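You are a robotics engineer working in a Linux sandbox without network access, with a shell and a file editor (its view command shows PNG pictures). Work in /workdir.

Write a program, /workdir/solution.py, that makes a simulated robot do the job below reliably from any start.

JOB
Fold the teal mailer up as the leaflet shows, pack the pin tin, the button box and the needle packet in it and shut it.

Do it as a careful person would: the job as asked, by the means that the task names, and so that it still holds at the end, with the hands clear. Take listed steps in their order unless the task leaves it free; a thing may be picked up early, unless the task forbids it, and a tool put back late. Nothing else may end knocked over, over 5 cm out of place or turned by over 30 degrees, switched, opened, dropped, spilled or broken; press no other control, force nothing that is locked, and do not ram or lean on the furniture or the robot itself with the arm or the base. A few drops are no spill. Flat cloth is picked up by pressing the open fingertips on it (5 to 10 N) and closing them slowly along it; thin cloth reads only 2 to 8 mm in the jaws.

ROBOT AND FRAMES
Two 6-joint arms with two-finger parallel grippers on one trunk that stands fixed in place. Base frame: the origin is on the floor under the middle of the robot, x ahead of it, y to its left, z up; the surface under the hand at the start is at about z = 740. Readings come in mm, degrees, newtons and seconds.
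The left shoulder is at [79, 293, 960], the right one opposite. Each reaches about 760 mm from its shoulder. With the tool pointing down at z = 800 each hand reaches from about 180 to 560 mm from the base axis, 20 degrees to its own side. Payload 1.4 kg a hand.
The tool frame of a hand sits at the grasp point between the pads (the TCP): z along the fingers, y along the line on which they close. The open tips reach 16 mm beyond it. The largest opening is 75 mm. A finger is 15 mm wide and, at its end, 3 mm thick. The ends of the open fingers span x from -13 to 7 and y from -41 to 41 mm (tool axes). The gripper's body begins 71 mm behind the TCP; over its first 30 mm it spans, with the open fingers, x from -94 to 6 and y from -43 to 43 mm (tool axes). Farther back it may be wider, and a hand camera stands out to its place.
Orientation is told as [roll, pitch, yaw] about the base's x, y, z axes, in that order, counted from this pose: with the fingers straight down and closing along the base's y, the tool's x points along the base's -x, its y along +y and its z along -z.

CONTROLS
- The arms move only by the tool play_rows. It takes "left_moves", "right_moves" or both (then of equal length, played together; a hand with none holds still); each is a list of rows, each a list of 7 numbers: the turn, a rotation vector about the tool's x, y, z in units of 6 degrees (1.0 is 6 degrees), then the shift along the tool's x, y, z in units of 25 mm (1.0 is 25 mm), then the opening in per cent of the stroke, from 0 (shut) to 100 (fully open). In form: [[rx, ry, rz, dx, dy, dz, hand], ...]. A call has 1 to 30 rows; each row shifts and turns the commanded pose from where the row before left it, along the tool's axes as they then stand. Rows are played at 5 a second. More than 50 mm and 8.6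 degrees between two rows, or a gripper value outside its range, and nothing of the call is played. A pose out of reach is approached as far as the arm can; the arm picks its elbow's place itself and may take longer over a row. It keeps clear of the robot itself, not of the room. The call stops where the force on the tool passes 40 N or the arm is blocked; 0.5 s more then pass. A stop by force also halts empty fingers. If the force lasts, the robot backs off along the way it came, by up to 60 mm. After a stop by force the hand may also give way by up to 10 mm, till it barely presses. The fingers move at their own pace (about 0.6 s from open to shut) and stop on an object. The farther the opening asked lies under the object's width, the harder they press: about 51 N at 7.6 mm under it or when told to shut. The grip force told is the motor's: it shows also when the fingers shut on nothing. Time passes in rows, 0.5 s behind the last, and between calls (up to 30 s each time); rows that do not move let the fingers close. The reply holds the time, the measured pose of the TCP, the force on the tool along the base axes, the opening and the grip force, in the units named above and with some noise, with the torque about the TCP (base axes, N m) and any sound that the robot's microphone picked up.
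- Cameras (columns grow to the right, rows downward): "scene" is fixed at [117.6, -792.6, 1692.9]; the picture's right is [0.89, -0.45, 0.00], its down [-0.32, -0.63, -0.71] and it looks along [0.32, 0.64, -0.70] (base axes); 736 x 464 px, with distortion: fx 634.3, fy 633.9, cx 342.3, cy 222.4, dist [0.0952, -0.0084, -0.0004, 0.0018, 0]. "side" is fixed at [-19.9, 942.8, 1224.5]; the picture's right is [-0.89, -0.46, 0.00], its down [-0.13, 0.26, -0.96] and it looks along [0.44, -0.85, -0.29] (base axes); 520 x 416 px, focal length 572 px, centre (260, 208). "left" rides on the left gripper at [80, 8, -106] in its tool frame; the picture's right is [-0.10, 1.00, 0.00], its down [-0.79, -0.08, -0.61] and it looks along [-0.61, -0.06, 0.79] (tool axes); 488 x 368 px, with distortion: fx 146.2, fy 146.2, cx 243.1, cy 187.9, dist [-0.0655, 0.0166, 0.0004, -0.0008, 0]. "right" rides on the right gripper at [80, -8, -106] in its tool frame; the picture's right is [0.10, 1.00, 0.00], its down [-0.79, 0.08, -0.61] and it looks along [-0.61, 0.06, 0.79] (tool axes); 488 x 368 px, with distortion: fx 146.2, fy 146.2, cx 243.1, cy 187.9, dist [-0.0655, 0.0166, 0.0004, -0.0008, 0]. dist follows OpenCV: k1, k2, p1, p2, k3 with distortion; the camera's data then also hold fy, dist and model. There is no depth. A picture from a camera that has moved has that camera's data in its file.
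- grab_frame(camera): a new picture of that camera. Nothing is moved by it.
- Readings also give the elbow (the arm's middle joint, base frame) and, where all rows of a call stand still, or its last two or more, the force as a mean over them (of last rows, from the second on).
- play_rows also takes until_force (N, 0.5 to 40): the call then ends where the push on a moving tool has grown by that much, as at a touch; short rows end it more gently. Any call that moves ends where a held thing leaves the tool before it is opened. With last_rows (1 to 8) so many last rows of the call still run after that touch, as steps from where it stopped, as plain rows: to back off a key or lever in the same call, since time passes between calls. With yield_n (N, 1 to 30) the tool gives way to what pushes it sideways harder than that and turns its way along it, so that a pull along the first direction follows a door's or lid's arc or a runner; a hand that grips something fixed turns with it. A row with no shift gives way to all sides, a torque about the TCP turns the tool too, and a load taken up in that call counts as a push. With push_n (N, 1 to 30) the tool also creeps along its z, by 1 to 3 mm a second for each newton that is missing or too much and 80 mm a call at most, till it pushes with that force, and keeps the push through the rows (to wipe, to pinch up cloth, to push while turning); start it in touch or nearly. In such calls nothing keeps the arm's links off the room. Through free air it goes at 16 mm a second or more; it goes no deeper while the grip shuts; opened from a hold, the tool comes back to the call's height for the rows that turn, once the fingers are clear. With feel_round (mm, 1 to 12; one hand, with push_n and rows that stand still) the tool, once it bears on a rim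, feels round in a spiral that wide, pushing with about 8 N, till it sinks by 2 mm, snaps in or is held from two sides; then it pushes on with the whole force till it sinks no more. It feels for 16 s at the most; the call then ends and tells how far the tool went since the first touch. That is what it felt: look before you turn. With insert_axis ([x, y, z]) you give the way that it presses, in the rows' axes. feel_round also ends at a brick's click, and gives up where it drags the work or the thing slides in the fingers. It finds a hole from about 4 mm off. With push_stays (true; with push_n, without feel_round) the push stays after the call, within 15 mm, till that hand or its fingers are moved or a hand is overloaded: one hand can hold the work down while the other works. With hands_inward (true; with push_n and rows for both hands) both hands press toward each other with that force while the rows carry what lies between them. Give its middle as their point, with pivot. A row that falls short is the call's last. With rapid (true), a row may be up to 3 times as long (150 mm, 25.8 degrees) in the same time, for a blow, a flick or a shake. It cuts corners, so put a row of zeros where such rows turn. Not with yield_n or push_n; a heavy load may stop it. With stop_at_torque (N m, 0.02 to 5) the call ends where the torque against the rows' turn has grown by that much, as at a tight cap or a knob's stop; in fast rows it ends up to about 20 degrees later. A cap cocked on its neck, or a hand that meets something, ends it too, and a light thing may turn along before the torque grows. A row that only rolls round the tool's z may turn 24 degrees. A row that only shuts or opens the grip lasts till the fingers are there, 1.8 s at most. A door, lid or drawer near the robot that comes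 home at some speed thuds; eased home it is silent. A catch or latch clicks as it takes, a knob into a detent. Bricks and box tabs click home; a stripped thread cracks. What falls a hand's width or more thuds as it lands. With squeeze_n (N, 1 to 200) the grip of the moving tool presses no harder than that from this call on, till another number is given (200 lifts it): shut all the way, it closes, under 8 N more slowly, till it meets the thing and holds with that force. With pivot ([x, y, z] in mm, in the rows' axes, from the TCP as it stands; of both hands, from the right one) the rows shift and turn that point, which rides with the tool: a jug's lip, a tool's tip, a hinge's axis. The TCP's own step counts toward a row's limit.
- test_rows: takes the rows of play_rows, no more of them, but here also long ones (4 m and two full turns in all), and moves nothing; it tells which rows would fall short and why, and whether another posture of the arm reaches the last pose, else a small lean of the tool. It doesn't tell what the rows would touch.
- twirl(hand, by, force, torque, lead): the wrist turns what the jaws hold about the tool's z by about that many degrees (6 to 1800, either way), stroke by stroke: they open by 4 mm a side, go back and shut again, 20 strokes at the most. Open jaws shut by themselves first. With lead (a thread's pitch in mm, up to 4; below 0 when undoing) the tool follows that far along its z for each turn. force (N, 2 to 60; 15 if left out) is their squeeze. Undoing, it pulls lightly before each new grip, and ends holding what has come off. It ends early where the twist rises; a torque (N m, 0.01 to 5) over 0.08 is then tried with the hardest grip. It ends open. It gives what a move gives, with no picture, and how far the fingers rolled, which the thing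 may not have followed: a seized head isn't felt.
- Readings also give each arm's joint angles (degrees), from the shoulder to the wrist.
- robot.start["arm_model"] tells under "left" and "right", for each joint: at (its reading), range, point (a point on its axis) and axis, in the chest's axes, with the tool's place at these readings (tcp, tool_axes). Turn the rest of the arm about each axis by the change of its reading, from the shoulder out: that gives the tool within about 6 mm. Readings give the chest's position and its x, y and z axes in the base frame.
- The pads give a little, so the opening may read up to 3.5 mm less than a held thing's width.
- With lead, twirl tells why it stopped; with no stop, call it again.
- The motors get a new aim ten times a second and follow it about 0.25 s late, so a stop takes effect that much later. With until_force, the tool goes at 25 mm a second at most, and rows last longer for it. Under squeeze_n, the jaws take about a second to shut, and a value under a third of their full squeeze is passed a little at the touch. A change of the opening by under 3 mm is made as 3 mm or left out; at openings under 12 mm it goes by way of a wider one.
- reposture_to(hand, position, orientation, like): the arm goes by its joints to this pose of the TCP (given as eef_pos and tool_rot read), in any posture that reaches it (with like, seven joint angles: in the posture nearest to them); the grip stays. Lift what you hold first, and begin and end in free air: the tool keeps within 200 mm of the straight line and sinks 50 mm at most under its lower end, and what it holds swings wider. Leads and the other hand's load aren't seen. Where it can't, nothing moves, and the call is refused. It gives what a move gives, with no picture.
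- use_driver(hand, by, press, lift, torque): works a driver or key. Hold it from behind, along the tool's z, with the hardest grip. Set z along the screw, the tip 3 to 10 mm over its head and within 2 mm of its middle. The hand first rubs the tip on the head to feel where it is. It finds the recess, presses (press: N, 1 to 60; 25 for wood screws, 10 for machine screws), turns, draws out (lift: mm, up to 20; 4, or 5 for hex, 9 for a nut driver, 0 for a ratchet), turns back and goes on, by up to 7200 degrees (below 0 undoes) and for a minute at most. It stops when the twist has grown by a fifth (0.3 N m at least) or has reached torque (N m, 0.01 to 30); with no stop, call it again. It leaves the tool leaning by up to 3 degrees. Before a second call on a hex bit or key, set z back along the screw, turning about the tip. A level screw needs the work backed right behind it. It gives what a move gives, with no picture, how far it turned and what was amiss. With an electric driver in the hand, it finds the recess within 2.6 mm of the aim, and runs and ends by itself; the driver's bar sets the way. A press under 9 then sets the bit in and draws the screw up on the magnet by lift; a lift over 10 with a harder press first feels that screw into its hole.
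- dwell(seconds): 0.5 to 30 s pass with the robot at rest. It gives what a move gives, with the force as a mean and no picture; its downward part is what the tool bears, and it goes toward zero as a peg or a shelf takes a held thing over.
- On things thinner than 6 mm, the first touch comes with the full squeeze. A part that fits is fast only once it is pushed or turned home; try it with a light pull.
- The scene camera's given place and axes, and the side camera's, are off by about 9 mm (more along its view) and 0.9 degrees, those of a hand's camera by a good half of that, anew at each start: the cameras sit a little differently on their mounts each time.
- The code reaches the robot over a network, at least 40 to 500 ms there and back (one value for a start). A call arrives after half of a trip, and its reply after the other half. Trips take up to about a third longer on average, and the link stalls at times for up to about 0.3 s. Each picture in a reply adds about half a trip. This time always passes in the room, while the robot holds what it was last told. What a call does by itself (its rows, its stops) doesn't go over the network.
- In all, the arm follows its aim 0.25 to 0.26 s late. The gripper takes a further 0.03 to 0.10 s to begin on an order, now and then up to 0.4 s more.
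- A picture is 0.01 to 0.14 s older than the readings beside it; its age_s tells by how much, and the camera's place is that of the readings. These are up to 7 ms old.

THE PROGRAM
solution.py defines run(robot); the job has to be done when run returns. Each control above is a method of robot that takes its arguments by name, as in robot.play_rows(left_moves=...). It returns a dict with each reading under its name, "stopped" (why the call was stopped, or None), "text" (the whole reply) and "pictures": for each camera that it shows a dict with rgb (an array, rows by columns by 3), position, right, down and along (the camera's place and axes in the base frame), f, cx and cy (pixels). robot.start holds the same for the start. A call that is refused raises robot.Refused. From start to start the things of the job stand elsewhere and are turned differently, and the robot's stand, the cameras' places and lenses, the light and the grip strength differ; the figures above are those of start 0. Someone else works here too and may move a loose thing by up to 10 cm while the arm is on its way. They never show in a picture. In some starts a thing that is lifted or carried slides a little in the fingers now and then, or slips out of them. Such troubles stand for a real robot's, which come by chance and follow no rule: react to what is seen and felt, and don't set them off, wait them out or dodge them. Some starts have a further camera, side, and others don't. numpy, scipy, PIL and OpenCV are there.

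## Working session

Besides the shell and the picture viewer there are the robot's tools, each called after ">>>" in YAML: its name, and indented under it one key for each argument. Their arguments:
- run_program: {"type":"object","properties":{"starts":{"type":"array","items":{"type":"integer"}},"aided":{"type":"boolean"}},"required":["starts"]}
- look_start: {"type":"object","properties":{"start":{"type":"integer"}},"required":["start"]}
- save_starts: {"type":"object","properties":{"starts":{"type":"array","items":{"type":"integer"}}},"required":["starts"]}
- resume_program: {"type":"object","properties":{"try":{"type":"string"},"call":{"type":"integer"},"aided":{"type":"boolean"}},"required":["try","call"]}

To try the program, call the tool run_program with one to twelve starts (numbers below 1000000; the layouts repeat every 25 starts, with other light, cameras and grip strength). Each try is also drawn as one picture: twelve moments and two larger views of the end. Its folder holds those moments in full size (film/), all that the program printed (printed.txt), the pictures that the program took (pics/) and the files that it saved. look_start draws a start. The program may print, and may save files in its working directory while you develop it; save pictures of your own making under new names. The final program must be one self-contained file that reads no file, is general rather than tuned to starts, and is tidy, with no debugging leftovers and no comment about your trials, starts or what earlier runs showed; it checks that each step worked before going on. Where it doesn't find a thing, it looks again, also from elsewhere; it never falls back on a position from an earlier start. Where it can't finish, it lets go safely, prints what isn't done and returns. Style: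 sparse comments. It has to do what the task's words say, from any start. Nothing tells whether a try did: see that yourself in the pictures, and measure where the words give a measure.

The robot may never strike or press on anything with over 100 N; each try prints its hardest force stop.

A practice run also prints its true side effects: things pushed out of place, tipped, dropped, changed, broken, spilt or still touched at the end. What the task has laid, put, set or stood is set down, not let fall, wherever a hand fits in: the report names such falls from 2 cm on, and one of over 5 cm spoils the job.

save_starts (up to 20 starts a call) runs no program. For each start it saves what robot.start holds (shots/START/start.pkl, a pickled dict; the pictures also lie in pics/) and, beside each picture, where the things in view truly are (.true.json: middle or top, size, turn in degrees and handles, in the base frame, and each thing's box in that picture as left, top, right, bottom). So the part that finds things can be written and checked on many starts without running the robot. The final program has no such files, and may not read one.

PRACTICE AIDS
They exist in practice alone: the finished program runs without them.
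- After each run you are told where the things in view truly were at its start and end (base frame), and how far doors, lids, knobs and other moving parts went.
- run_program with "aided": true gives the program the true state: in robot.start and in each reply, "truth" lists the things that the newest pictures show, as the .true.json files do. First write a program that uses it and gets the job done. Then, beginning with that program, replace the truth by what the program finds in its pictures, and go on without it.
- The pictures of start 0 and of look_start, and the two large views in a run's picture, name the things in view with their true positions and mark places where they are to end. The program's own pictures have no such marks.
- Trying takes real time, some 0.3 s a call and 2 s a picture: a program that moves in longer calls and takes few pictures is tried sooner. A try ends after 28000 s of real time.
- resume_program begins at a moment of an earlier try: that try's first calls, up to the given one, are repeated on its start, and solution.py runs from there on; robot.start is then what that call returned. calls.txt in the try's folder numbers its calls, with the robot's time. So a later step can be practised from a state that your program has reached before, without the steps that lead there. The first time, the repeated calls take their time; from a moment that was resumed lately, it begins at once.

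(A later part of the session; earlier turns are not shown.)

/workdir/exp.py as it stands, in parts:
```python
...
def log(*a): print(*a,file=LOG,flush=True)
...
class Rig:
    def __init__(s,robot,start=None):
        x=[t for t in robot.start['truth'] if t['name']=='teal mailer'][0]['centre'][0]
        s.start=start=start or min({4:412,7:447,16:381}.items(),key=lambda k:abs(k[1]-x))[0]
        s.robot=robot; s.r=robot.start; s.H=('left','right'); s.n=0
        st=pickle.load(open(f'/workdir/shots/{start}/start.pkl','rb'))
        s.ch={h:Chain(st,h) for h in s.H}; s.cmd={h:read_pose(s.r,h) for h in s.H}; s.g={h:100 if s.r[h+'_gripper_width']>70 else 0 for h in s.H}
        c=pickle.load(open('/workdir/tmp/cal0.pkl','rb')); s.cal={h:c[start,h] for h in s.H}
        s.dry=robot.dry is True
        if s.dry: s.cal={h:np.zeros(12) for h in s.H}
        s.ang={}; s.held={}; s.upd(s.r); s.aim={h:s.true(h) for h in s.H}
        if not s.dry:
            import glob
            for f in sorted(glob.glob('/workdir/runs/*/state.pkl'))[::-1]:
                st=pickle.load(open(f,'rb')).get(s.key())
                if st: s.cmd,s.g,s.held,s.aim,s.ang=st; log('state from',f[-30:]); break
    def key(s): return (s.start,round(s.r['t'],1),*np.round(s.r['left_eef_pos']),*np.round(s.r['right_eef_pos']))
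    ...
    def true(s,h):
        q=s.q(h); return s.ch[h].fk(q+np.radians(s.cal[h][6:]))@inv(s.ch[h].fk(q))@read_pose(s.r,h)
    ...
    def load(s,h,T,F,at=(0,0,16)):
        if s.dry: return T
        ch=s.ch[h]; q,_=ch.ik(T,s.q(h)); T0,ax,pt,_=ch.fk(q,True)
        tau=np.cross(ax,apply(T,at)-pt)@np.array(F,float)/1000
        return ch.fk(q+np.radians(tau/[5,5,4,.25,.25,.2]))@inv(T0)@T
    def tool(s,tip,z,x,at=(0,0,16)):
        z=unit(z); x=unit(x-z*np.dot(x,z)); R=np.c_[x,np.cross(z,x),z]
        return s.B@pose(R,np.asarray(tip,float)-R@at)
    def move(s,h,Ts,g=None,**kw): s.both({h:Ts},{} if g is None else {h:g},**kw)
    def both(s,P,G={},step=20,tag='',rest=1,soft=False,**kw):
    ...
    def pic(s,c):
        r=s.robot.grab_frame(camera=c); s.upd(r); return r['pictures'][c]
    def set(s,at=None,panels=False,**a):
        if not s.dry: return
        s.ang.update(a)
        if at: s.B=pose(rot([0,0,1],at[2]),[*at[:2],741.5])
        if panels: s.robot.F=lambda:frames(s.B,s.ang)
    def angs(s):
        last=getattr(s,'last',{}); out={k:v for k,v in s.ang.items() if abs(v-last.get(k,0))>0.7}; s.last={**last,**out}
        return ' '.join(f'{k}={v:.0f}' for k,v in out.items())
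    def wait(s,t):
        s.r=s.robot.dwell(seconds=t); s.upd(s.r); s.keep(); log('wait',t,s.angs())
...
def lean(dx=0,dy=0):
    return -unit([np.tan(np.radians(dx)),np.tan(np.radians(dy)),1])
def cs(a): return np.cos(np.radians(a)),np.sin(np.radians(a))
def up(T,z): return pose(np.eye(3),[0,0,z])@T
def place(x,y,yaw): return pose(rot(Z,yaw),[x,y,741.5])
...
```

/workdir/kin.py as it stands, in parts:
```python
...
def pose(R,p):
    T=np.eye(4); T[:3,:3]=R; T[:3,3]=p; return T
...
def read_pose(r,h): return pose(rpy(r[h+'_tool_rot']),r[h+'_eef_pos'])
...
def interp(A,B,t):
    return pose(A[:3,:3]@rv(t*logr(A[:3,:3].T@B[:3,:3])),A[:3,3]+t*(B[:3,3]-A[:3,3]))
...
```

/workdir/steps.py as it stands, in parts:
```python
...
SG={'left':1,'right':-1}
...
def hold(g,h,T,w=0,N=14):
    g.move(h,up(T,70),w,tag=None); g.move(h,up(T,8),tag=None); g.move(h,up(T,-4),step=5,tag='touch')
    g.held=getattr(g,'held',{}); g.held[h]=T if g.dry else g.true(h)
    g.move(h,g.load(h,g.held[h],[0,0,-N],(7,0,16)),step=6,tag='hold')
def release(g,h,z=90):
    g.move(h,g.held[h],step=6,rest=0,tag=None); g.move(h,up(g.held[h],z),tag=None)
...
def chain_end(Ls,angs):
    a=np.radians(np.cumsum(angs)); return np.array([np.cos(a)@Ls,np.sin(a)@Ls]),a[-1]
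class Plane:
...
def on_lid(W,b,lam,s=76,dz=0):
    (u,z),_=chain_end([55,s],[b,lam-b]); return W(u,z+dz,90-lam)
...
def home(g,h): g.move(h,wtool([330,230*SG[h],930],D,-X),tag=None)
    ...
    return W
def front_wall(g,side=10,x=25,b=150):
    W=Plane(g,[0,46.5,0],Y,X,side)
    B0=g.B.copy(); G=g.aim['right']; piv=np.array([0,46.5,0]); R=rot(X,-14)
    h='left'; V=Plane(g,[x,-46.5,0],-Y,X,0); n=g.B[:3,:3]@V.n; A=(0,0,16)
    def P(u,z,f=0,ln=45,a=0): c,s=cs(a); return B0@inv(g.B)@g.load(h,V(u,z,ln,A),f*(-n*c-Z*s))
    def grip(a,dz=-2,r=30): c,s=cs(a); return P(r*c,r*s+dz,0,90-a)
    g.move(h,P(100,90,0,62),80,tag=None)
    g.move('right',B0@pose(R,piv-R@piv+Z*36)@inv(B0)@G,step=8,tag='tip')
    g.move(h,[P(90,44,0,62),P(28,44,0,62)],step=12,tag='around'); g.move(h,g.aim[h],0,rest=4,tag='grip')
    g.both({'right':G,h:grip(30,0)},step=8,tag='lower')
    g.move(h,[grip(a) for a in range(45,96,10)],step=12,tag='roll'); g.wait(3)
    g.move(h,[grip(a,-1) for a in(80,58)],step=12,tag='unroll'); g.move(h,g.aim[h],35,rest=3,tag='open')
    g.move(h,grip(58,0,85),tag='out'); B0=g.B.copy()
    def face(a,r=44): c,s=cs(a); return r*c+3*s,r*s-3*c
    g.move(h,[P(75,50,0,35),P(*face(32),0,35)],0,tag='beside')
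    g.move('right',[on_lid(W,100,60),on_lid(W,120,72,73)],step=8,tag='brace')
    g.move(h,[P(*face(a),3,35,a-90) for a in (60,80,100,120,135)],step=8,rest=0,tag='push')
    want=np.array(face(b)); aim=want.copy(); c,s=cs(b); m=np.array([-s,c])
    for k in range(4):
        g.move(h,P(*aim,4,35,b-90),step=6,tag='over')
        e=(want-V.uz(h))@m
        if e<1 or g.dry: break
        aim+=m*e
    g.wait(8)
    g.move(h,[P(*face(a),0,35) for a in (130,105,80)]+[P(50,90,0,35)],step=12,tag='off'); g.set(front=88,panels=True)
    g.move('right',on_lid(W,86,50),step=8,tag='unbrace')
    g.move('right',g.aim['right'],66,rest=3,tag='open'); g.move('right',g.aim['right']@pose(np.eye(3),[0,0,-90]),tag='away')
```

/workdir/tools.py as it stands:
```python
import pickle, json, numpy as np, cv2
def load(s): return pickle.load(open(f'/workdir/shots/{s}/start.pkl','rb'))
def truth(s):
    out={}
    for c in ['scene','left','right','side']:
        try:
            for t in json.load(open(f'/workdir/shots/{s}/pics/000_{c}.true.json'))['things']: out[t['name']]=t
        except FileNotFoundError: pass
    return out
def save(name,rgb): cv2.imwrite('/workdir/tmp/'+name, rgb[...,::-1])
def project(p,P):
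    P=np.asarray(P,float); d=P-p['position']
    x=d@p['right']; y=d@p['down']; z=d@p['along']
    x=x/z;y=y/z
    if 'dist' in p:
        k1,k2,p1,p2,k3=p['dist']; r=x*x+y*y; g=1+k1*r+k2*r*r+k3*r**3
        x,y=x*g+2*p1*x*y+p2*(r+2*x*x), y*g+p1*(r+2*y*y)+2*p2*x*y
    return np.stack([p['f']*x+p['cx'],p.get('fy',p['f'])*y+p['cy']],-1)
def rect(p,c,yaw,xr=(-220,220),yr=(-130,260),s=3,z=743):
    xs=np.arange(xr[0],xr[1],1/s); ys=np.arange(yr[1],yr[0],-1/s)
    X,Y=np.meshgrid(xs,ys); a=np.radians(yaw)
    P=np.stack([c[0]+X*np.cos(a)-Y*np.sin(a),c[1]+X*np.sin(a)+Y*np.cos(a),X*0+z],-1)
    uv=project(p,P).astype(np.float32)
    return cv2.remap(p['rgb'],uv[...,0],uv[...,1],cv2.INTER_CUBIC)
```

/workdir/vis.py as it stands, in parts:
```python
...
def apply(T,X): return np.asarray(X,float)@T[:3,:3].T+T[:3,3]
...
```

>>> resume_program:
  try: "runs/037_start16"
  call: 18
  aided: true

```text
start 16: the program ran to its end; ended at 157 s after 45 calls; force stops 0; side effects: none; picture: runs/038_start16/film.png
truly, at the start (base frame, mm): teal mailer middle [381.0, -85.0, 741.0], turned -96.0 degrees; pin tin middle [453.0, 193.0, 748.0], turned 127.0 degrees; teal mailer inside top [385.0, -85.0, 743.0], turned -96.0 degrees; button box middle [558.0, 167.0, 748.0], turned -42.0 degrees; needle packet middle [563.0, 77.0, 748.0], turned 71.0 degrees; teal mailer front wall middle [308.0, -77.0, 741.0], turned to -0.0 degrees (shut 90.0, open 0.0); teal mailer left front ear middle [319.0, 17.0, 741.0], turned to -0.0 degrees (shut 90.0, open 0.0); teal mailer right front ear middle [299.0, -172.0, 741.0], turned to -0.0 degrees (shut 90.0, open 0.0); teal mailer left outer wall middle [392.0, 21.0, 741.0], turned to -0.0 degrees (shut 90.0,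 open 0.0); teal mailer right outer wall middle [370.0, -190.0, 741.0], turned to -0.0 degrees (shut 90.0, open 0.0); teal mailer back wall middle [455.0, -92.0, 741.0], turned to -0.0 degrees (shut 90.0, open 0.0); teal mailer left wall top middle [395.0, 52.0, 741.0], turned to -0.0 degrees (shut 90.0, open 0.0); teal mailer right wall top middle [367.0, -221.0, 741.0], turned to -0.0 degrees (shut 90.0, open 0.0); teal mailer left back ear middle [463.0, 2.0, 741.0], turned to 0.0 degrees (shut 90.0, open 0.0); teal mailer right back ear middle [444.0, -186.0, 741.0], turned to 0.0 degrees (shut 90.0, open 0.0); teal mailer left inner wall middle [398.0, 81.0, 741.0], turned to -0.0 degrees (shut 90.0, open 0.0)
truly, at the end (base frame, mm): teal mailer middle [377.0, -85.0, 741.0], turned 175.0 degrees; pin tin middle [453.0, 193.0, 748.0], turned 127.0 degrees; teal mailer inside top [377.0, -89.0, 743.0], turned 175.0 degrees; button box middle [558.0, 167.0, 748.0], turned -42.0 degrees; needle packet middle [563.0, 77.0, 748.0], turned 71.0 degrees; teal mailer tuck flap middle [367.0, -212.0, 879.0], turned to -0.7 degrees (shut 90.0, open 0.0); teal mailer front wall middle [383.0, -21.0, 762.0], turned to 49.8 degrees (shut 90.0, open 0.0); teal mailer right front ear middle [288.0, -14.0, 761.0], turned to 0.2 degrees (shut 90.0, open 0.0); teal mailer lid middle [371.0, -166.0, 829.0], turned to -38.9 degrees (shut 90.0, open 0.0); teal mailer left front ear middle [477.0, -30.0, 761.0], turned to 0.1 degrees (shut 90.0, open 0.0); teal mailer right lid wing middle [284.0, -158.0, 829.0], turned to 0.3 degrees (shut 90.0, open 0.0); teal mailer left lid wing middle [457.0, -173.0, 829.0], turned to 0.4 degrees (shut 90.0, open 0.0); teal mailer right outer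 wall middle [272.0, -76.0, 741.0], turned to -0.4 degrees (shut 90.0, open 0.0); teal mailer back wall middle [373.0, -133.0, 769.0], turned to 86.1 degrees (shut 90.0, open 0.0); teal mailer right wall top middle [241.0, -74.0, 741.0], turned to -0.0 degrees (shut 90.0, open 0.0); teal mailer left outer wall middle [483.0, -94.0, 742.0], turned to 0.6 degrees (shut 90.0, open 0.0)
truly, parts that move: teal mailer front wall turns from 90 (shut) to 0 (open) degrees: -0 at the start, -0 to 90.5 on the way, 49.8 at the end; teal mailer left front ear turns from 90 (shut) to 0 (open) degrees: -0 at the start, -0 to 0.1 on the way, 0.1 at the end; teal mailer right front ear turns from 90 (shut) to 0 (open) degrees: -0 at the start, -0 to 0.2 on the way, 0.2 at the end; teal mailer left outer wall turns from 90 (shut) to 0 (open) degrees: -0 at the start, -0 to 0.6 on the way, 0.6 at the end; teal mailer right outer wall turns from 90 (shut) to 0 (open) degrees: -0 at the start, -0.4 to 0.2 on the way, -0.4 at the end; teal mailer back wall turns from 90 (shut) to 0 (open) degrees: -0 at the start, -0 to 151.4 on the way, 86.1 at the end; teal mailer left wall top turns from 90 (shut) to 0 (open) degrees: -0 at the start, -0 to -0 on the way, 0 at the end; teal mailer right wall top turns from 90 (shut) to 0 (open) degrees: -0 at the start, -0 to -0 on the way, -0 at the end
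```

```bash
cd /workdir; ./lg
```

```text
== 038_start16 63 156.5 s pla
state from dir/runs/037_start16/state.pkl
51 touch l -0,-25,-3 d -1,-1,4 F 2,-1,4 381,-68,175,0
52 hold l 2,-46,-20 d -3,18,19 F -0,-0,13 
58 land r -7,249,-4 d 1,-2,2 F 0,-1,3 
60 pre r -7,235,-0 d 1,6,1 F -1,3,-1 
64 arc r -7,143,153 d -0,-1,-0 F -3,2,-0 back=36 lid=29 tuck=6 
68 off r -7,272,76 d 1,-1,0 F 1,-2,-0 back=9 tuck=1 
72 around r -7,174,30 d 3,-3,-0 F -1,0,-1 w49.1/0 lid=8 
74 grip r -7,174,30 d 2,-5,4 F -1,0,2 w2.3/60 back=5 lid=19 tuck=2 
80 fold r -8,28,112 d 1,3,4 F 4,2,6 w2.3/60 front=1 back=126 lid=-48 tuck=-2 380,-68,175,0
82 over r -7,18,100 d 0,3,5 F 0,3,11 w2.3/60 back=141 lid=-64 bearL=-12 
 got 144.2 [-45.7 32.2]
83 over r -7,16,93 d 0,2,7 F 3,3,15 w2.3/60 back=147 lid=-70 bearL=-27 
 got 150.4 [-48.5 27.2]
84 over r -7,16,92 d 0,1,7 F 2,3,13 w2.3/60 bearR=-36 back=149 lid=-73 bearL=-36 
 got 152.4 [-49.5 25.5]
wait 8 bearR=-47 back=151 lid=-75 bearL=-47
96 back r -7,97,114 d -1,1,-2 F 3,0,-1 w2.2/60 back=85 lid=-34 bearL=-24 380,-69,175,1
105 tip r -7,119,134 d -0,-1,0 F 1,-1,0 w2.3/60 bearR=-24 back=77 lid=-43 380,-73,175,3
108 around l 27,-79,44 d 1,-2,3 F 1,-1,1 w59.9/0 
110 grip l 28,-80,44 d -0,0,6 F 1,-0,2 w2.5/60 front=27 back=78 lid=-42 381,-74,175,1
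112 lower r -7,90,114 d -0,1,-1 F 1,1,-2 w2.2/60 l 26,-80,15 d 1,1,7 F -0,-2,3 w2.3/60 front=24 back=94 lid=-40 379,-76,175,3
115 roll l 28,-55,28 d -1,8,11 F -2,0,13 w2.3/60 front=90 lid=-43 381,-80,175,0
wait 3 
121 unroll l 28,-74,24 d -1,5,7 F -3,0,4 w2.3/60 front=55 
123 open l 27,-70,24 d 0,1,3 F -0,0,-0 w26.4/0 front=50 back=92 380,-76,175,1
124 out l 27,-98,72 d -2,-2,-0 F -1,1,-1 w26.4/0 tuck=-1 380,-75,175,2
126 beside l 25,-85,21 d -1,-1,3 F 0,-0,0 back=91 
129 brace r -8,53,118 d 1,-2,3 F 1,1,0 w2.3/59 back=111 lid=-40 380,-64,175,0
132 push l 21,-40,33 d 2,-7,-0 F 2,-6,3 front=88 back=129 lid=-53 tuck=-2 375,-99,175,1
134 over l 22,-40,21 d 1,-9,0 F 1,-5,2 front=85 back=131 lid=-56 375,-104,175,2
135 over l 22,-37,7 d 2,-11,-1 F 1,-7,5 front=76 back=134 lid=-60 374,-109,175,3
136 over l 22,-36,5 d 2,-11,0 F 2,-8,6 
137 over l 22,-36,4 d 2,-10,-2 F 0,-6,2 374,-110,175,3
wait 8 
150 off l 23,-102,90 d -1,-1,-2 F -0,1,-1 front=50 back=121 lid=-48 378,-80,175,0
153 unbrace r -7,95,114 d 0,1,0 F 2,0,0 w2.3/60 back=87 lid=-39 tuck=-1 377,-85,175,2
154 open r -7,95,114 d 0,0,-0 F 0,1,1 w49.1/0 back=86 377,-85,175,0
156 away r 8,152,182 d 1,-1,-1 F -1,0,-1 w49.1/0 
```

```bash
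cd /workdir
python3 - <<'E'
s=open('steps.py').read()
s=s[:s.index('def front_wall')]
s+='''def push(g,h,legs,f=2,at=(0,0,16),tag='push',tries=4,tol=1):
    for i,leg in enumerate(legs):
        T,n=leg[-1]; c=(apply(g.load(h,T,n,at),at)-apply(T,at))@n
        for k in range(tries if i==len(legs)-1 else 1):
            g.move(h,[g.load(h,T,f*n,at) for T,n in (leg if k==0 else leg[-1:])],step=8,rest=0,tag=f'{tag} f{f:.1f}')
            e=(apply(T,at)-apply(g.true(h),at))@n
            if g.dry: break
            f=np.clip(f+.8*e/c,0,25)
            if e<tol: break
def front_grip(g,x=25):
    B0=g.B.copy(); G=g.aim['right']; piv=np.array([0,46.5,0]); R=rot(X,-14)
    h='left'; V=Plane(g,[x,-46.5,0],-Y,X,0); A=(0,0,16)
    def P(u,z,ln): return B0@inv(g.B)@V(u,z,ln,A)
    def grip(a,dz=-2,r=30): c,s=cs(a); return P(r*c,r*s+dz,90-a)
    if g.r['left_gripper_width']<1 or g.dry:
        g.move(h,P(100,90,62),80,tag=None)
        g.move('right',B0@pose(R,piv-R@piv+Z*36)@inv(B0)@G,step=8,tag='tip')
        g.move(h,[P(90,44,62),P(28,44,62)],step=12,tag='around'); g.move(h,g.aim[h],0,rest=4,tag='grip')
        g.both({'right':G,h:grip(30,0)},step=8,tag='lower')
    g.move('right',G,66,rest=3,tag='open'); g.move('right',G@pose(np.eye(3),[0,0,-90]),tag='away')
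    g.move(h,[grip(a,0) for a in range(40,91,10)],step=12,tag='roll'); g.wait(2)
    g.move(h,[grip(a,0) for a in(70,52)],step=12,tag='unroll'); g.move(h,g.aim[h],35,rest=3,tag='open')
    g.move(h,grip(52,0,85),tag='out'); g.set(front=45)
def front_over(g,x=25,b=150):
    h='left'; V=Plane(g,[x,-46.5,0],-Y,X,0); A=(0,0,16)
    def face(a,r=44,ln=52):
        c,s=cs(a); return V(r*c+3*s,r*s-3*c,ln,A),g.B[:3,:3]@[0,s,c]
    g.move(h,V(75,50,52,A),0,tag=None)
    g.move('right',g.tool([x,40,190],lean(0,7),X),0,tag=None)
    hold(g,'right',g.tool([x,13,1.5],lean(0,7),X),N=20)
    push(g,h,[[face(a) for a in leg] for leg in((30,50,70),(85,100),(115,130),(140,b))]); g.wait(8)
    g.move(h,[face(a)[0] for a in (130,105,80)]+[V(50,90,45,A)],step=12,tag='off'); g.set(front=88,panels=True)
    release(g,'right',130)
def wall_grip(g,s,x=30,z=30,ln=38,tilt=0):
    return g.tool([s*x,-46.5,0],D,s*X,(0,0,0))@pose(rot(X,-s*tilt),[0,0,0])@pose(rot(Y,-ln),[0,0,-z])@pose(np.eye(3),[0,0,-16])
def take_wall(g,h):
    s=-SG[h]; T=wall_grip(g,s)
    g.move(h,up(T,110),45,tag=None); g.move(h,T,step=12,tag='astride'); g.move(h,T,0,rest=4,tag='grip'); g.held[h]=inv(g.B)@T
def carry(g,h,to):
    B0=g.B.copy(); L=g.held[h]
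    g.move(h,[interp(B0,place(*to),t)@L for t in np.linspace(.1,1,10)],step=12,tag='carry'); g.set(at=to)
    g.held[h]=g.aim[h]; g.move(h,g.load(h,g.aim[h],[0,0,-8]),step=6,tag='press')
def ear(g,h,t,a0,b=155,ln=48):
    s=-SG[h]
    def P(a,r=30,dz=0):
        c,sn=cs(a); e=np.array([s*c,-t*sn,0]); m=np.array([-s*sn,-t*c,0])
        return g.tool(np.array([75*s,46.5*t,20+dz])+r*e-(1.5+3*abs(c)+5*abs(sn))*m,lean(s*ln,0),s*X),g.B[:3,:3]@m
    g.move(h,[P(a0-15,70,50)[0],P(a0-15,60)[0],P(a0-15,34)[0]],0,tag='behind')
    push(g,h,[[P(a) for a in leg] for leg in((a0,20,45,70),(90,110),(125,140),(b,))],f=1.5,tag='ear'); g.wait(8)
    g.move(h,[P(a)[0] for a in(130,100,75)]+[P(45,55,10)[0]],step=12,tag='off')
    g.set(**{('fear' if t<0 else 'bear')+('R' if s>0 else 'L'):90})
'''
open('steps.py','w').write(s)
E
cat > solution.py <<'E'
import sys; sys.path.insert(0,'/workdir')
from steps import *
START=16
@guarded
def run(robot):
    g=Rig(robot,START); g.set(at=(380,-70,175),back=86,lid=-35)
    if g.dry: g.aim['right']=on_lid(Plane(g,[0,46.5,0],Y,X,10),88,50)
    front_grip(g)
    front_over(g)
    home(g,'left')
    take_wall(g,'right'); carry(g,'right',(390,-40,-90))
    ear(g,'left',-1,0); ear(g,'left',1,-24)
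E
python3 dry.py 16; grep -n "11[0-9]\.. s" runs/038_start16/calls.txt
```

```text
line 17 None [r-base 0 finger@0]
line 146 grip [r-front 0 finger@0]
line 149 carry [r-front 0 finger@0] [r-wingR -6 cam] [r-lid -6 cam]
line 150 press [r-front 0 finger@0]
line 113 ear f1.5 [l-fearL 0 finger@0]
line 113 ear f1.5 [l-fearL 3 finger@50]
line 156 behind [l-wingL 0 finger@50]
line 113 ear f1.5 [l-wingL 0 finger@42] [l-bearL 0 finger@0]
45:45 110.0 s play_rows
46:46 112.0 s play_rows
47:47 115.3 s play_rows
48:48 119.1 s dwell
```

>>> resume_program:
  try: "runs/038_start16"
  call: 46
  aided: true

```text
start 16: the program ran to its end; ended at 222 s after 41 calls; force stops 0; side effects: parcel front is still touched; picture: runs/039_start16/film.png
truly, at the start (base frame, mm): teal mailer middle [381.0, -85.0, 741.0], turned -96.0 degrees; pin tin middle [453.0, 193.0, 748.0], turned 127.0 degrees; teal mailer inside top [385.0, -85.0, 743.0], turned -96.0 degrees; button box middle [558.0, 167.0, 748.0], turned -42.0 degrees; needle packet middle [563.0, 77.0, 748.0], turned 71.0 degrees; teal mailer front wall middle [308.0, -77.0, 741.0], turned to -0.0 degrees (shut 90.0, open 0.0); teal mailer left front ear middle [319.0, 17.0, 741.0], turned to -0.0 degrees (shut 90.0, open 0.0); teal mailer right front ear middle [299.0, -172.0, 741.0], turned to -0.0 degrees (shut 90.0, open 0.0); teal mailer left outer wall middle [392.0, 21.0, 741.0], turned to -0.0 degrees (shut 90.0, open 0.0); teal mailer right outer wall middle [370.0, -190.0, 741.0], turned to -0.0 degrees (shut 90.0, open 0.0); teal mailer back wall middle [455.0, -92.0, 741.0], turned to -0.0 degrees (shut 90.0, open 0.0); teal mailer left wall top middle [395.0, 52.0, 741.0], turned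 to -0.0 degrees (shut 90.0, open 0.0); teal mailer right wall top middle [367.0, -221.0, 741.0], turned to -0.0 degrees (shut 90.0, open 0.0); teal mailer left back ear middle [463.0, 2.0, 741.0], turned to 0.0 degrees (shut 90.0, open 0.0); teal mailer right back ear middle [444.0, -186.0, 741.0], turned to 0.0 degrees (shut 90.0, open 0.0); teal mailer left inner wall middle [398.0, 81.0, 741.0], turned to -0.0 degrees (shut 90.0, open 0.0)
truly, at the end (base frame, mm): teal mailer middle [394.0, -37.0, 742.0], turned -90.0 degrees; pin tin middle [453.0, 193.0, 748.0], turned 127.0 degrees; teal mailer inside top [398.0, -37.0, 743.0], turned -90.0 degrees; button box middle [558.0, 167.0, 748.0], turned -42.0 degrees; needle packet middle [568.0, 98.0, 748.0], turned 49.0 degrees; teal mailer left wall top middle [395.0, 100.0, 742.0], turned to 0.5 degrees (shut 90.0, open 0.0); teal mailer front wall middle [348.0, -37.0, 769.0], turned to 91.1 degrees (shut 90.0, open 0.0); teal mailer left outer wall middle [395.0, 69.0, 742.0], turned to -0.4 degrees (shut 90.0, open 0.0); teal mailer left inner wall middle [395.0, 130.0, 742.0], turned to 0.4 degrees (shut 90.0, open 0.0); teal mailer right front ear middle [345.0, -131.0, 767.0], turned to -6.1 degrees (shut 90.0, open 0.0); teal mailer left back ear middle [429.0, 38.0, 772.0], turned to 89.0 degrees (shut 90.0, open 0.0); teal mailer left front ear middle [369.0, 37.0, 767.0], turned to 93.9 degrees (shut 90.0, open 0.0); teal mailer right outer wall middle [393.0, -143.0, 742.0], turned to 1.1 degrees (shut 90.0, open 0.0); teal mailer left lid wing middle [495.0, 49.0, 817.0], turned to -1.4 degrees (shut 90.0, open 0.0); teal mailer back wall middle [448.0, -37.0, 768.0], turned to 73.9 degrees (shut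 90.0, open 0.0); teal mailer right wall top middle [393.0, -174.0, 742.0], turned to -0.0 degrees (shut 90.0, open 0.0)
truly, parts that move: teal mailer front wall turns from 90 (shut) to 0 (open) degrees: -0 at the start, -0 to 142.7 on the way, 91.1 at the end; teal mailer left front ear turns from 90 (shut) to 0 (open) degrees: -0 at the start, -18 to 157.9 on the way, 93.9 at the end; teal mailer right front ear turns from 90 (shut) to 0 (open) degrees: -0 at the start, -18 to 0.2 on the way, -6.1 at the end; teal mailer left outer wall turns from 90 (shut) to 0 (open) degrees: -0 at the start, -1.3 to 0.7 on the way, -0.4 at the end; teal mailer right outer wall turns from 90 (shut) to 0 (open) degrees: -0 at the start, -0.4 to 1.4 on the way, 1.1 at the end; teal mailer back wall turns from 90 (shut) to 0 (open) degrees: -0 at the start, -0 to 151.4 on the way, 73.9 at the end; teal mailer left wall top turns from 90 (shut) to 0 (open) degrees: -0 at the start, -0 to 0.6 on the way, 0.5 at the end; teal mailer right wall top turns from 90 (shut) to 0 (open) degrees: -0 at the start, -0 to -0 on the way, -0 at the end
```

```bash
cd /workdir; ./lg
```

```text
== 039_start16 87 221.7 s pla
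114 open r -7,94,113 d -0,-2,2 F 1,-1,0 w49.1/0 tuck=-1 front=23 lid=-38 back=86 bearL=-24 379,-73,175,4
116 away r 8,150,181 d 3,-0,0 F 0,-1,-1 w49.1/0 lid=-36 bearR=-24 
119 roll l 28,-57,30 d -2,9,4 F -0,-1,14 w2.5/60 front=86 lid=-38 back=83 380,-84,174,0
wait 2 
124 unroll l 28,-75,24 d -2,5,2 F -1,0,4 w2.5/60 front=50 381,-83,175,0
126 open l 27,-75,24 d -2,6,3 F -0,-1,-0 w26.5/0 front=47 381,-83,176,0
128 out l 26,-109,67 d -2,-1,-7 F -1,1,-1 w26.5/0 
137 touch r 25,13,-3 d 2,-7,5 F -1,-0,1 
138 hold r 22,19,-11 d 5,-10,11 F -2,1,14 
141 push f2.0 l 25,-61,44 d -1,-4,-10 F -2,-1,-3 front=63 
143 push f3.0 l 24,-39,46 d 0,-5,-10 F 2,-4,2 front=93 
144 push f3.7 l 25,-20,34 d -1,-3,-6 F -1,-3,1 front=128 
145 push f0.0 l 25,-10,25 d 1,-6,-3 F 3,-13,10 front=141 fearR=-10 fearL=-10 
wait 8 front=143 fearR=-18 fearL=-18
158 off l 25,-97,90 d -0,1,-5 F -2,2,-1 front=84 fearR=-6 fearL=-6 380,-84,176,0
170 astride r 30,-47,30 d 2,-4,5 F 1,0,0 w34.1/0 
172 grip r 32,-40,30 d 1,-4,5 F 0,-0,2 w2.6/59 front=91 back=81 382,-78,176,0
176 carry r 38,-44,30 d -5,-2,4 F 1,-3,2 w2.6/60 outerR=1 394,-34,-90,1
178 press r 49,-53,21 d -15,6,12 F -2,0,12 w2.6/60 
183 behind l -106,-61,20 d -2,1,-3 F -1,-1,1 
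185 ear f1.5 l -89,-20,23 d -4,-3,-5 F -3,-2,0 fearL=61 395,-35,-91,1
187 ear f1.8 l -68,-20,22 d -6,1,-5 F -1,-0,0 fearL=100 395,-34,-91,1
188 ear f2.5 l -54,-30,21 d -4,5,-4 F -1,0,1 fearL=138 394,-34,-90,1
189 ear f2.0 l -50,-36,19 d -2,5,-4 F -1,3,-0 fearL=157 
wait 8 
201 off l -119,-13,30 d -4,2,-5 F 1,1,-2 fearL=94 393,-34,-90,1
204 behind l -101,70,20 d -8,4,-4 F -4,3,-0 back=89 395,-37,-91,1
206 ear f1.5 l -88,21,22 d -7,7,-7 F -2,2,0 wingL=-2 back=95 bearL=48 outerL=-1 394,-36,-90,0
208 ear f3.4 l -63,24,26 d -7,-0,-7 F -2,-3,0 back=79 bearL=109 394,-37,-90,0
209 ear f2.6 l -52,33,25 d -4,-2,-5 F -2,-3,0 lid=-43 back=74 bearL=139 394,-37,-91,0
210 ear f1.4 l -49,35,22 d -4,-1,-4 F -2,-3,2 bearL=150 
wait 8 outerL=-1
222 off l -119,15,30 d -2,2,-5 F 1,1,0 bearL=89 394,-37,-90,0
```

```bash
cd /workdir
python3 - <<'E'
s=open('exp.py').read()
s=s.replace("""                st=pickle.load(open(f,'rb')).get(s.key())
""","""                st=next((v for k,v in pickle.load(open(f,'rb')).items() if np.abs(np.subtract(k,s.key())*[9,5,1,1,1,1,1,1]).max()<1.5),None)
""")
open('exp.py','w').write(s)
s=open('steps.py').read()
s+='''def let_go(g,h):
    T=g.held[h]; g.move(h,T,step=6,rest=0,tag=None); g.move(h,T,40,rest=3,tag=None); g.move(h,up(T,110),tag='let go'); home(g,h)
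def grip_hold(g,h):
    take_wall(g,h); g.held[h]=g.aim[h]; g.move(h,g.load(h,g.aim[h],[0,0,-8]),step=6,tag='press')
def side(g,h,y=-12):
    s=-SG[h]; o='left' if h=='right' else 'right'; B0=g.B.copy(); H=g.held[o]
    def P(x,z,ln,w,f=1):
        c,sn=cs(ln); return B0@inv(g.B)@g.tool([s*(x+f*(w/2+1.5)*c),y,z-f*(w/2+1.5)*sn],lean(s*ln,0),-Y)
    def pt(psi,tau,r=33):
        (u,z),a=chain_end([55.1,6.8,r],[psi,tau/2,tau/2]); return 78.3+u+3*np.sin(a),z-3*np.cos(a)
    g.move(h,P(235,50,55,0),0,tag=None); g.move(o,up(H,26),step=8,tag='lift')
    g.move(h,[P(215,8,55,0),P(175,7,55,0)],step=12,tag='under')
    g.both({o:[H,g.load(o,H,[0,0,-8])],h:[P(*pt(12,6),55,0)]*2},step=8,tag='lower')
    for leg in ([(30,14,55,0),(45,20,56,10)],[(60,28,58,35),(75,36,58,50)],[(88,45,58,52)]):
        g.move(h,[P(*pt(a,b),l,w) for a,b,l,w in leg],[w/.75 for *_,w in leg],step=10,tag='rise'); g.pic(h); log('   ',g.angs())
    for leg in ([(40,45,52),(38,30,50)],[(36,15,46),(34,0,40)],[(25,0,34),(16,0,28)]):
        g.move(h,[P(80,z,l,w,-1) for z,l,w in leg],[w/.75 for *_,w in leg],step=8,tag='roll'); g.pic(h); log('   ',g.angs())
    g.move(h,[P(80,16,0,w,-1) for w in(20,12,10)],[20/.75,12/.75,0],step=4,rest=4,tag='pinch'); g.pic(h); log('   ',g.angs(),g.r['text'][-300:])
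    g.move(h,g.aim[h],35,rest=3,tag='open'); g.move(h,up(g.aim[h],90),tag='out'); g.pic(h); log('   ',g.angs())
'''
open('steps.py','w').write(s)
E
cat > solution.py <<'E'
import sys; sys.path.insert(0,'/workdir')
from steps import *
START=16
@guarded
def run(robot):
    g=Rig(robot,START); g.set(at=(394,-37,-90),back=76,lid=-40,front=88,fearL=90,bearL=90,bearR=-24,panels=True)
    if g.dry: g.held['right']=wall_grip(g,1); g.move('left',g.tool([-200,0,100],D,-X)); g.move('right',g.held['right'])
    g.move('left',up(g.aim['left'],100),tag=None); home(g,'left'); let_go(g,'right')
    g.cmd={h:read_pose(g.r,h) for h in SG}; g.pic('scene'); log(g.ang)
    grip_hold(g,'left')
    ear(g,'right',-1,-6); ear(g,'right',1,-24); g.move('right',up(g.aim['right'],70),tag=None)
    if g.dry: del robot.F
    side(g,'right')
E
python3 dry.py 16; tail -1 runs/039_start16/calls.txt
```

```text
line 146 grip [l-front 0 finger@0]
line 163 press [l-front 0 finger@0]
line 113 ear f1.5 [r-fearR 0 finger@0]
line 113 ear f1.5 [r-fearR 3 finger@50]
line 156 behind [r-wingR 0 finger@42] [r-bearR 0 finger@12]
line 113 ear f1.5 [r-bearR 0 finger@6] [r-wingR 0 finger@28]
87 221.7 s play_rows
```

>>> resume_program:
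  try: "runs/039_start16"
  call: 87
  aided: true

```text
start 16: the program ran to its end; ended at 324 s after 47 calls; force stops 0; side effects: ribbon green was pushed out of place; parcel front is still touched; picture: runs/040_start16/film.png
truly, at the start (base frame, mm): teal mailer middle [381.0, -85.0, 741.0], turned -96.0 degrees; pin tin middle [453.0, 193.0, 748.0], turned 127.0 degrees; teal mailer inside top [385.0, -85.0, 743.0], turned -96.0 degrees; button box middle [558.0, 167.0, 748.0], turned -42.0 degrees; needle packet middle [563.0, 77.0, 748.0], turned 71.0 degrees; teal mailer front wall middle [308.0, -77.0, 741.0], turned to -0.0 degrees (shut 90.0, open 0.0); teal mailer left front ear middle [319.0, 17.0, 741.0], turned to -0.0 degrees (shut 90.0, open 0.0); teal mailer right front ear middle [299.0, -172.0, 741.0], turned to -0.0 degrees (shut 90.0, open 0.0); teal mailer left outer wall middle [392.0, 21.0, 741.0], turned to -0.0 degrees (shut 90.0, open 0.0); teal mailer right outer wall middle [370.0, -190.0, 741.0], turned to -0.0 degrees (shut 90.0, open 0.0); teal mailer back wall middle [455.0, -92.0, 741.0], turned to -0.0 degrees (shut 90.0, open 0.0); teal mailer left wall top middle [395.0, 52.0, 741.0], turned to -0.0 degrees (shut 90.0, open 0.0); teal mailer right wall top middle [367.0, -221.0, 741.0], turned to -0.0 degrees (shut 90.0, open 0.0); teal mailer left back ear middle [463.0, 2.0, 741.0], turned to 0.0 degrees (shut 90.0, open 0.0); teal mailer right back ear middle [444.0, -186.0, 741.0], turned to 0.0 degrees (shut 90.0, open 0.0); teal mailer left inner wall middle [398.0, 81.0, 741.0], turned to -0.0 degrees (shut 90.0, open 0.0)
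truly, at the end (base frame, mm): teal mailer middle [393.0, -34.0, 742.0], turned -89.0 degrees; pin tin middle [453.0, 193.0, 748.0], turned 127.0 degrees; teal mailer inside top [397.0, -34.0, 743.0], turned -89.0 degrees; button box middle [558.0, 167.0, 748.0], turned -42.0 degrees; needle packet middle [568.0, 98.0, 748.0], turned 49.0 degrees; teal mailer left front ear middle [366.0, 39.0, 767.0], turned to 93.8 degrees (shut 90.0, open 0.0); teal mailer front wall middle [347.0, -35.0, 769.0], turned to 90.4 degrees (shut 90.0, open 0.0); teal mailer right inner wall middle [395.0, -121.0, 801.0], turned to 59.6 degrees (shut 90.0, open 0.0); teal mailer right wall top middle [395.0, -146.0, 788.0], turned to 47.5 degrees (shut 90.0, open 0.0); teal mailer left back ear middle [429.0, 42.0, 773.0], turned to 88.9 degrees (shut 90.0, open 0.0); teal mailer left outer wall middle [392.0, 72.0, 742.0], turned to 0.6 degrees (shut 90.0, open 0.0); teal mailer right front ear middle [368.0, -110.0, 767.0], turned to 89.0 degrees (shut 90.0, open 0.0); teal mailer right back ear middle [431.0, -110.0, 773.0], turned to 85.5 degrees (shut 90.0, open 0.0); teal mailer right outer wall middle [395.0, -130.0, 763.0], turned to 51.4 degrees (shut 90.0, open 0.0); teal mailer back wall middle [449.0, -33.0, 768.0], turned to 70.1 degrees (shut 90.0, open 0.0); teal mailer left wall top middle [391.0, 103.0, 742.0], turned to 0.5 degrees (shut 90.0, open 0.0)
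truly, parts that move: teal mailer front wall turns from 90 (shut) to 0 (open) degrees: -0 at the start, -0 to 142.7 on the way, 90.4 at the end; teal mailer left front ear turns from 90 (shut) to 0 (open) degrees: -0 at the start, -18 to 157.9 on the way, 93.8 at the end; teal mailer right front ear turns from 90 (shut) to 0 (open) degrees: -0 at the start, -18 to 151 on the way, 89 at the end; teal mailer left outer wall turns from 90 (shut) to 0 (open) degrees: -0 at the start, -1.3 to 0.7 on the way, 0.6 at the end; teal mailer right outer wall turns from 90 (shut) to 0 (open) degrees: -0 at the start, -0.1 to 90.5 on the way, 51.4 at the end; teal mailer back wall turns from 90 (shut) to 0 (open) degrees: -0 at the start, -0 to 94.9 on the way, 70.1 at the end; teal mailer left wall top turns from 90 (shut) to 0 (open) degrees: -0 at the start, -0 to 0.5 on the way, 0.5 at the end; teal mailer right wall top turns from 90 (shut) to 0 (open) degrees: -0 at the start, -0 to 86.4 on the way, 47.5 at the end
```

```bash
cd /workdir; ./lg
```

```text
== 040_start16 134 323.4 s gr
state from dir/runs/039_start16/state.pkl
233 let go r 35,-44,140 d -2,-0,3 F -1,-0,-1 w29.6/0 front=84 lid=-43 fearR=-6 wingL=-1 back=74 fearL=94 outerR=1 bearL=89 bearR=-24 394,-37,-90,0
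{'tuck': -0.3, 'front': 84.5, 'lid': -43.3, 'fearR': -6.1, 'wingL': -1.4, 'wingR': 0.3, 'back': 73.9, 'fearL': 93.9, 'outerR': 0.9, 'bearL': 89.0, 'topR': -0.0, 'outerL': -0.0, 'bearR': -24.0, 'innerR': -0.0, 'topL': 0.5, 'innerL': 0.4}
243 astride l -30,-46,30 d -0,-1,1 F -1,-1,1 w34.1/0 
245 grip l -29,-48,30 d 0,-1,1 F 1,-0,1 w2.5/60 front=89 395,-36,-90,0
246 press l -43,-56,19 d 13,8,11 F -3,-1,10 w2.5/60 394,-36,-90,0
251 behind r 105,-65,20 d 2,-1,1 F 1,0,1 395,-36,-90,0
254 ear f1.5 r 89,-20,22 d 5,-5,-2 F 2,-3,0 fearR=62 395,-36,-89,0
255 ear f2.4 r 67,-20,22 d 6,-0,-1 F 1,-1,0 fearR=103 
257 ear f2.4 r 53,-31,21 d 5,3,-1 F 2,2,0 fearR=136 
258 ear f1.8 r 49,-37,20 d 4,4,-1 F 1,3,-0 fearR=150 
wait 8 
269 off r 119,-13,30 d 4,0,-1 F -1,-1,0 fearR=90 
272 behind r 97,73,20 d 6,-0,-3 F 0,3,0 bearR=-19 
275 ear f1.5 r 89,18,21 d 5,3,-3 F 2,3,-1 front=90 back=93 bearR=56 
276 ear f2.3 r 67,20,24 d 5,-1,-2 F 2,-1,-0 back=81 bearR=105 
278 ear f2.2 r 53,30,23 d 5,-2,-1 F 2,-2,1 back=72 bearR=134 
279 ear f1.5 r 49,34,22 d 5,-2,-1 F 1,-3,1 back=70 bearR=144 
wait 8 
290 off r 119,13,30 d 4,0,-2 F -0,2,0 bearR=86 
298 lift l -29,-46,56 d -0,0,-2 F -1,0,-1 w2.5/60 front=77 394,-35,-89,13
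300 under r 186,-6,6 d 6,1,-4 F 3,2,-2 front=82 outerR=3 389,-26,-89,10
303 lower l -41,-54,19 d 11,7,10 F -4,1,13 w2.5/60 r 175,-10,19 d 6,1,-5 F 2,0,-0 front=91 back=71 outerR=8 topR=6 innerR=6 393,-33,-89,0
305 rise r 144,-10,68 d 5,0,-5 F 2,1,-0 w10.0/0 outerR=40 topR=9 innerR=8 
 
307 rise r 100,-10,69 d 4,-1,-3 F 2,2,-0 w50.1/0 outerR=78 topR=7 innerR=6 
 
309 rise r 75,-10,64 d 5,-0,-2 F 2,1,0 w53.0/0 outerR=90 topR=13 bearR=90 innerR=10 
 
312 roll r 60,-10,51 d 4,0,-2 F 2,2,1 w49.9/0 topR=69 innerR=11 
 
314 roll r 62,-10,34 d 2,1,1 F 1,-2,2 w39.8/0 topR=84 innerR=42 
 
316 roll r 68,-10,16 d 1,1,-1 F -1,0,2 w27.7/0 back=70 outerR=90 topR=86 bearR=89 innerR=69 
 
319 pinch r 76,-10,16 d 1,-0,-1 F -1,-0,0 w8.5/44 topR=70 innerR=110 393,-34,-89,0
 
right_finger_force: 43.9
right_joint angles: [28.4, 45.0, 0.0, 90.7, 44.6, 91.3, 22.5]
right_elbow: [241.9, -202.2, 1147.0]
right joints allow a turn about the tool's z of: [90.0, -90.0]
chest position: [-0.1, 0.2, 959.8]
chest axes: [[1.0, 0.0, 0.0001], [0.0, 1.0, -0.0001], [-0.0001, 0.0001, 1.0]]
321 open r 76,-10,16 d 1,-1,-2 F -1,-1,-1 w26.7/1 outerR=89 topR=68 innerR=100 
323 out r 76,-10,106 d 2,0,-2 F -0,1,-2 w26.5/0 outerR=51 topR=48 bearR=86 innerR=60 
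 
```

```bash
cd /workdir
grep -n " 31[5-9]\.. s" runs/040_start16/calls.txt
cat > solution.py <<'E'
import sys; sys.path.insert(0,'/workdir')
from steps import *
START=16
@guarded
def run(robot):
    g=Rig(robot,START); h='right'
    def P(x,z,w): return g.tool([x-w/2-1.5,-12,z],D,-Y)
    def show(): log('   ',[g.ang[k] for k in('outerR','topR','innerR')],{k:v for k,v in g.r.items() if 'sound' in k})
    for w in(24,20,16,13):
        g.move(h,P(81,16,w),w/.75,rest=3,tag='w'); show()
    for z in(12,8):
        g.move(h,P(81,z,13),step=3,tag='down'); show()
    g.move(h,P(81,8,10),10/.75,rest=3,tag='w'); show()
    g.move(h,P(81,4,10),step=3,tag='down'); show(); log(g.r['text'][:400]); log(g.r.keys())
    g.move(h,P(81,4,16),16/.75,rest=3,tag='w'); show()
    g.move(h,P(81,4,30),30/.75,rest=3,tag='w'); show()
E
```

```text
128:128 316.3 s play_rows
129:129 316.5 s grab_frame
130:130 319.1 s play_rows
131:131 319.4 s grab_frame
```

>>> resume_program:
  try: "runs/040_start16"
  call: 128
  aided: true

```text
start 16: the program ran to its end; ended at 331 s after 10 calls; force stops 0; side effects: ribbon green was pushed out of place; parcel front is still touched; picture: runs/041_start16/film.png
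truly, at the start (base frame, mm): teal mailer middle [381.0, -85.0, 741.0], turned -96.0 degrees; pin tin middle [453.0, 193.0, 748.0], turned 127.0 degrees; teal mailer inside top [385.0, -85.0, 743.0], turned -96.0 degrees; button box middle [558.0, 167.0, 748.0], turned -42.0 degrees; needle packet middle [563.0, 77.0, 748.0], turned 71.0 degrees; teal mailer front wall middle [308.0, -77.0, 741.0], turned to -0.0 degrees (shut 90.0, open 0.0); teal mailer left front ear middle [319.0, 17.0, 741.0], turned to -0.0 degrees (shut 90.0, open 0.0); teal mailer right front ear middle [299.0, -172.0, 741.0], turned to -0.0 degrees (shut 90.0, open 0.0); teal mailer left outer wall middle [392.0, 21.0, 741.0], turned to -0.0 degrees (shut 90.0, open 0.0); teal mailer right outer wall middle [370.0, -190.0, 741.0], turned to -0.0 degrees (shut 90.0, open 0.0); teal mailer back wall middle [455.0, -92.0, 741.0], turned to -0.0 degrees (shut 90.0, open 0.0); teal mailer left wall top middle [395.0, 52.0, 741.0], turned to -0.0 degrees (shut 90.0, open 0.0); teal mailer right wall top middle [367.0, -221.0, 741.0], turned to -0.0 degrees (shut 90.0, open 0.0); teal mailer left back ear middle [463.0, 2.0, 741.0], turned to 0.0 degrees (shut 90.0, open 0.0); teal mailer right back ear middle [444.0, -186.0, 741.0], turned to 0.0 degrees (shut 90.0, open 0.0); teal mailer left inner wall middle [398.0, 81.0, 741.0], turned to -0.0 degrees (shut 90.0, open 0.0)
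truly, at the end (base frame, mm): teal mailer middle [393.0, -34.0, 742.0], turned -89.0 degrees; pin tin middle [453.0, 193.0, 748.0], turned 127.0 degrees; teal mailer inside top [397.0, -34.0, 743.0], turned -89.0 degrees; button box middle [558.0, 167.0, 748.0], turned -42.0 degrees; needle packet middle [568.0, 98.0, 748.0], turned 49.0 degrees; teal mailer right inner wall middle [395.0, -105.0, 772.0], turned to 104.0 degrees (shut 90.0, open 0.0); teal mailer right outer wall middle [395.0, -112.0, 769.0], turned to 89.7 degrees (shut 90.0, open 0.0); teal mailer right front ear middle [368.0, -109.0, 767.0], turned to 89.4 degrees (shut 90.0, open 0.0); teal mailer right wall top middle [395.0, -109.0, 797.0], turned to 75.0 degrees (shut 90.0, open 0.0); teal mailer left front ear middle [366.0, 39.0, 767.0], turned to 93.8 degrees (shut 90.0, open 0.0); teal mailer front wall middle [347.0, -35.0, 769.0], turned to 90.5 degrees (shut 90.0, open 0.0); teal mailer right back ear middle [431.0, -108.0, 773.0], turned to 89.3 degrees (shut 90.0, open 0.0); teal mailer left back ear middle [429.0, 42.0, 773.0], turned to 88.9 degrees (shut 90.0, open 0.0); teal mailer left outer wall middle [392.0, 72.0, 742.0], turned to 0.6 degrees (shut 90.0, open 0.0); teal mailer back wall middle [449.0, -33.0, 767.0], turned to 69.7 degrees (shut 90.0, open 0.0); teal mailer left wall top middle [391.0, 103.0, 742.0], turned to 0.5 degrees (shut 90.0, open 0.0)
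truly, parts that move: teal mailer front wall turns from 90 (shut) to 0 (open) degrees: -0 at the start, -0 to 91.1 on the way, 90.5 at the end; teal mailer left front ear turns from 90 (shut) to 0 (open) degrees: -0 at the start, -0 to 93.9 on the way, 93.8 at the end; teal mailer right front ear turns from 90 (shut) to 0 (open) degrees: -0 at the start, -6.1 to 151 on the way, 89.4 at the end; teal mailer left outer wall turns from 90 (shut) to 0 (open) degrees: -0 at the start, -0.5 to 0.6 on the way, 0.6 at the end; teal mailer right outer wall turns from 90 (shut) to 0 (open) degrees: -0 at the start, -0 to 90.5 on the way, 89.7 at the end; teal mailer back wall turns from 90 (shut) to 0 (open) degrees: -0 at the start, -0 to 92.7 on the way, 69.7 at the end; teal mailer left wall top turns from 90 (shut) to 0 (open) degrees: -0 at the start, -0 to 0.5 on the way, 0.5 at the end; teal mailer right wall top turns from 90 (shut) to 0 (open) degrees: -0 at the start, -0 to 86.8 on the way, 75 at the end
```

```bash
cd /workdir; ./lg
```

```text
== 041_start16 138 331.1 s pl
state from dir/runs/040_start16/state.pkl
318 w r 68,-12,16 d 2,1,-2 F 0,-1,-0 w23.9/1 front=91 lid=-43 fearR=90 wingL=-1 back=70 fearL=94 outerR=89 bearL=89 topR=87 bearR=89 innerR=74 393,-33,-89,0
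 [89.4, 86.8, 74.3] {}
319 w r 70,-12,16 d 2,1,-2 F -2,2,0 w20.5/1 outerR=89 topR=78 innerR=88 
 [88.7, 77.7, 88.4] {}
321 w r 72,-12,16 d 3,1,-2 F 0,0,-1 w15.9/0 outerR=90 topR=70 innerR=108 
 [89.8, 69.9, 108.3] {}
322 w r 73,-12,16 d 2,0,-2 F -1,0,0 w12.9/0 
 [89.8, 69.9, 108.2] {}
324 down r 72,-12,12 d 2,0,0 F -0,-1,1 w12.9/0 393,-34,-89,0
 [89.8, 69.9, 108.0] {}
325 down r 73,-12,8 d 2,1,0 F -0,-0,1 w12.9/0 
 [89.7, 69.9, 107.9] {}
327 w r 74,-12,8 d 2,1,-1 F 0,1,2 w9.8/1 topR=73 innerR=106 
 [89.8, 73.4, 106.5] {}
328 down r 74,-12,4 d 2,1,1 F -0,-0,1 w9.8/0 topR=75 innerR=105 
 [89.8, 75.2, 104.8] {}
t: 328.0
left_eef_pos: [345.7, 5.1, 784.8]
left_tool_rot: [-1.7, -37.3, -88.6]
left_contact_force: [-0.2, 2.8, 11.4]
left_wrist_torque: [-0.01, 0.03, 0.04]
left_gripper_width: 2.5
left_finger_force: 60.2
left_joint angles: [38.4, 31.1, 0.0, 116.6, 7.7, 61.0, -44.3]
left_elbow: [182.9, 202.9, 1186.1]
right_eef_pos: [385.7, -108.2, 763.6]
right_tool_rot: [-1.6, -0.2, 5.7]
right_contact_force: [-0.1,
dict_keys(['stopped', 'text', 't', 'left_eef_pos', 'left_tool_rot', 'left_contact_force', 'left_wrist_torque', 'left_gripper_width', 'left_finger_force', 'left_joint angles', 'left_elbow', 'right_eef_pos', 'right_tool_rot', 'right_contact_f
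330 w r 72,-12,4 d 3,0,0 F 1,-1,1 w15.9/0 innerR=104 
 [89.7, 74.9, 104.0] {}
331 w r 64,-12,4 d 2,1,-1 F 2,-1,0 w29.8/0 
 [89.7, 75.0, 104.0] {}
```

```bash
cd /workdir; cat > solution.py <<'E'
import sys; sys.path.insert(0,'/workdir')
from steps import *
START=16
@guarded
def run(robot):
    g=Rig(robot,START); h='right'
    def show(): log('   ',[g.ang[k] for k in('outerR','topR','innerR','back','front')],[l for l in g.r['text'].split('\n') if not l.startswith(('left','right','chest','t:'))])
    g.move(h,up(g.aim[h],80),tag='out'); show()
    g.move(h,g.tool([110,-60,110],lean(25,-20),-Y),0,tag=None); g.pic('right')
    T=g.tool([73,-5,57],D,X)
    g.move(h,up(T,25),0,tag=None); g.move(h,up(T,4),tag='over'); show()
    for f in(4,8,14,22):
        g.move(h,g.load(h,T,[0,0,-f]),step=4,tag=f'press{f}'); show()
    g.move(h,up(T,40),step=8,tag='up'); show(); g.wait(3); show()
E
```

```text
(no output)
```

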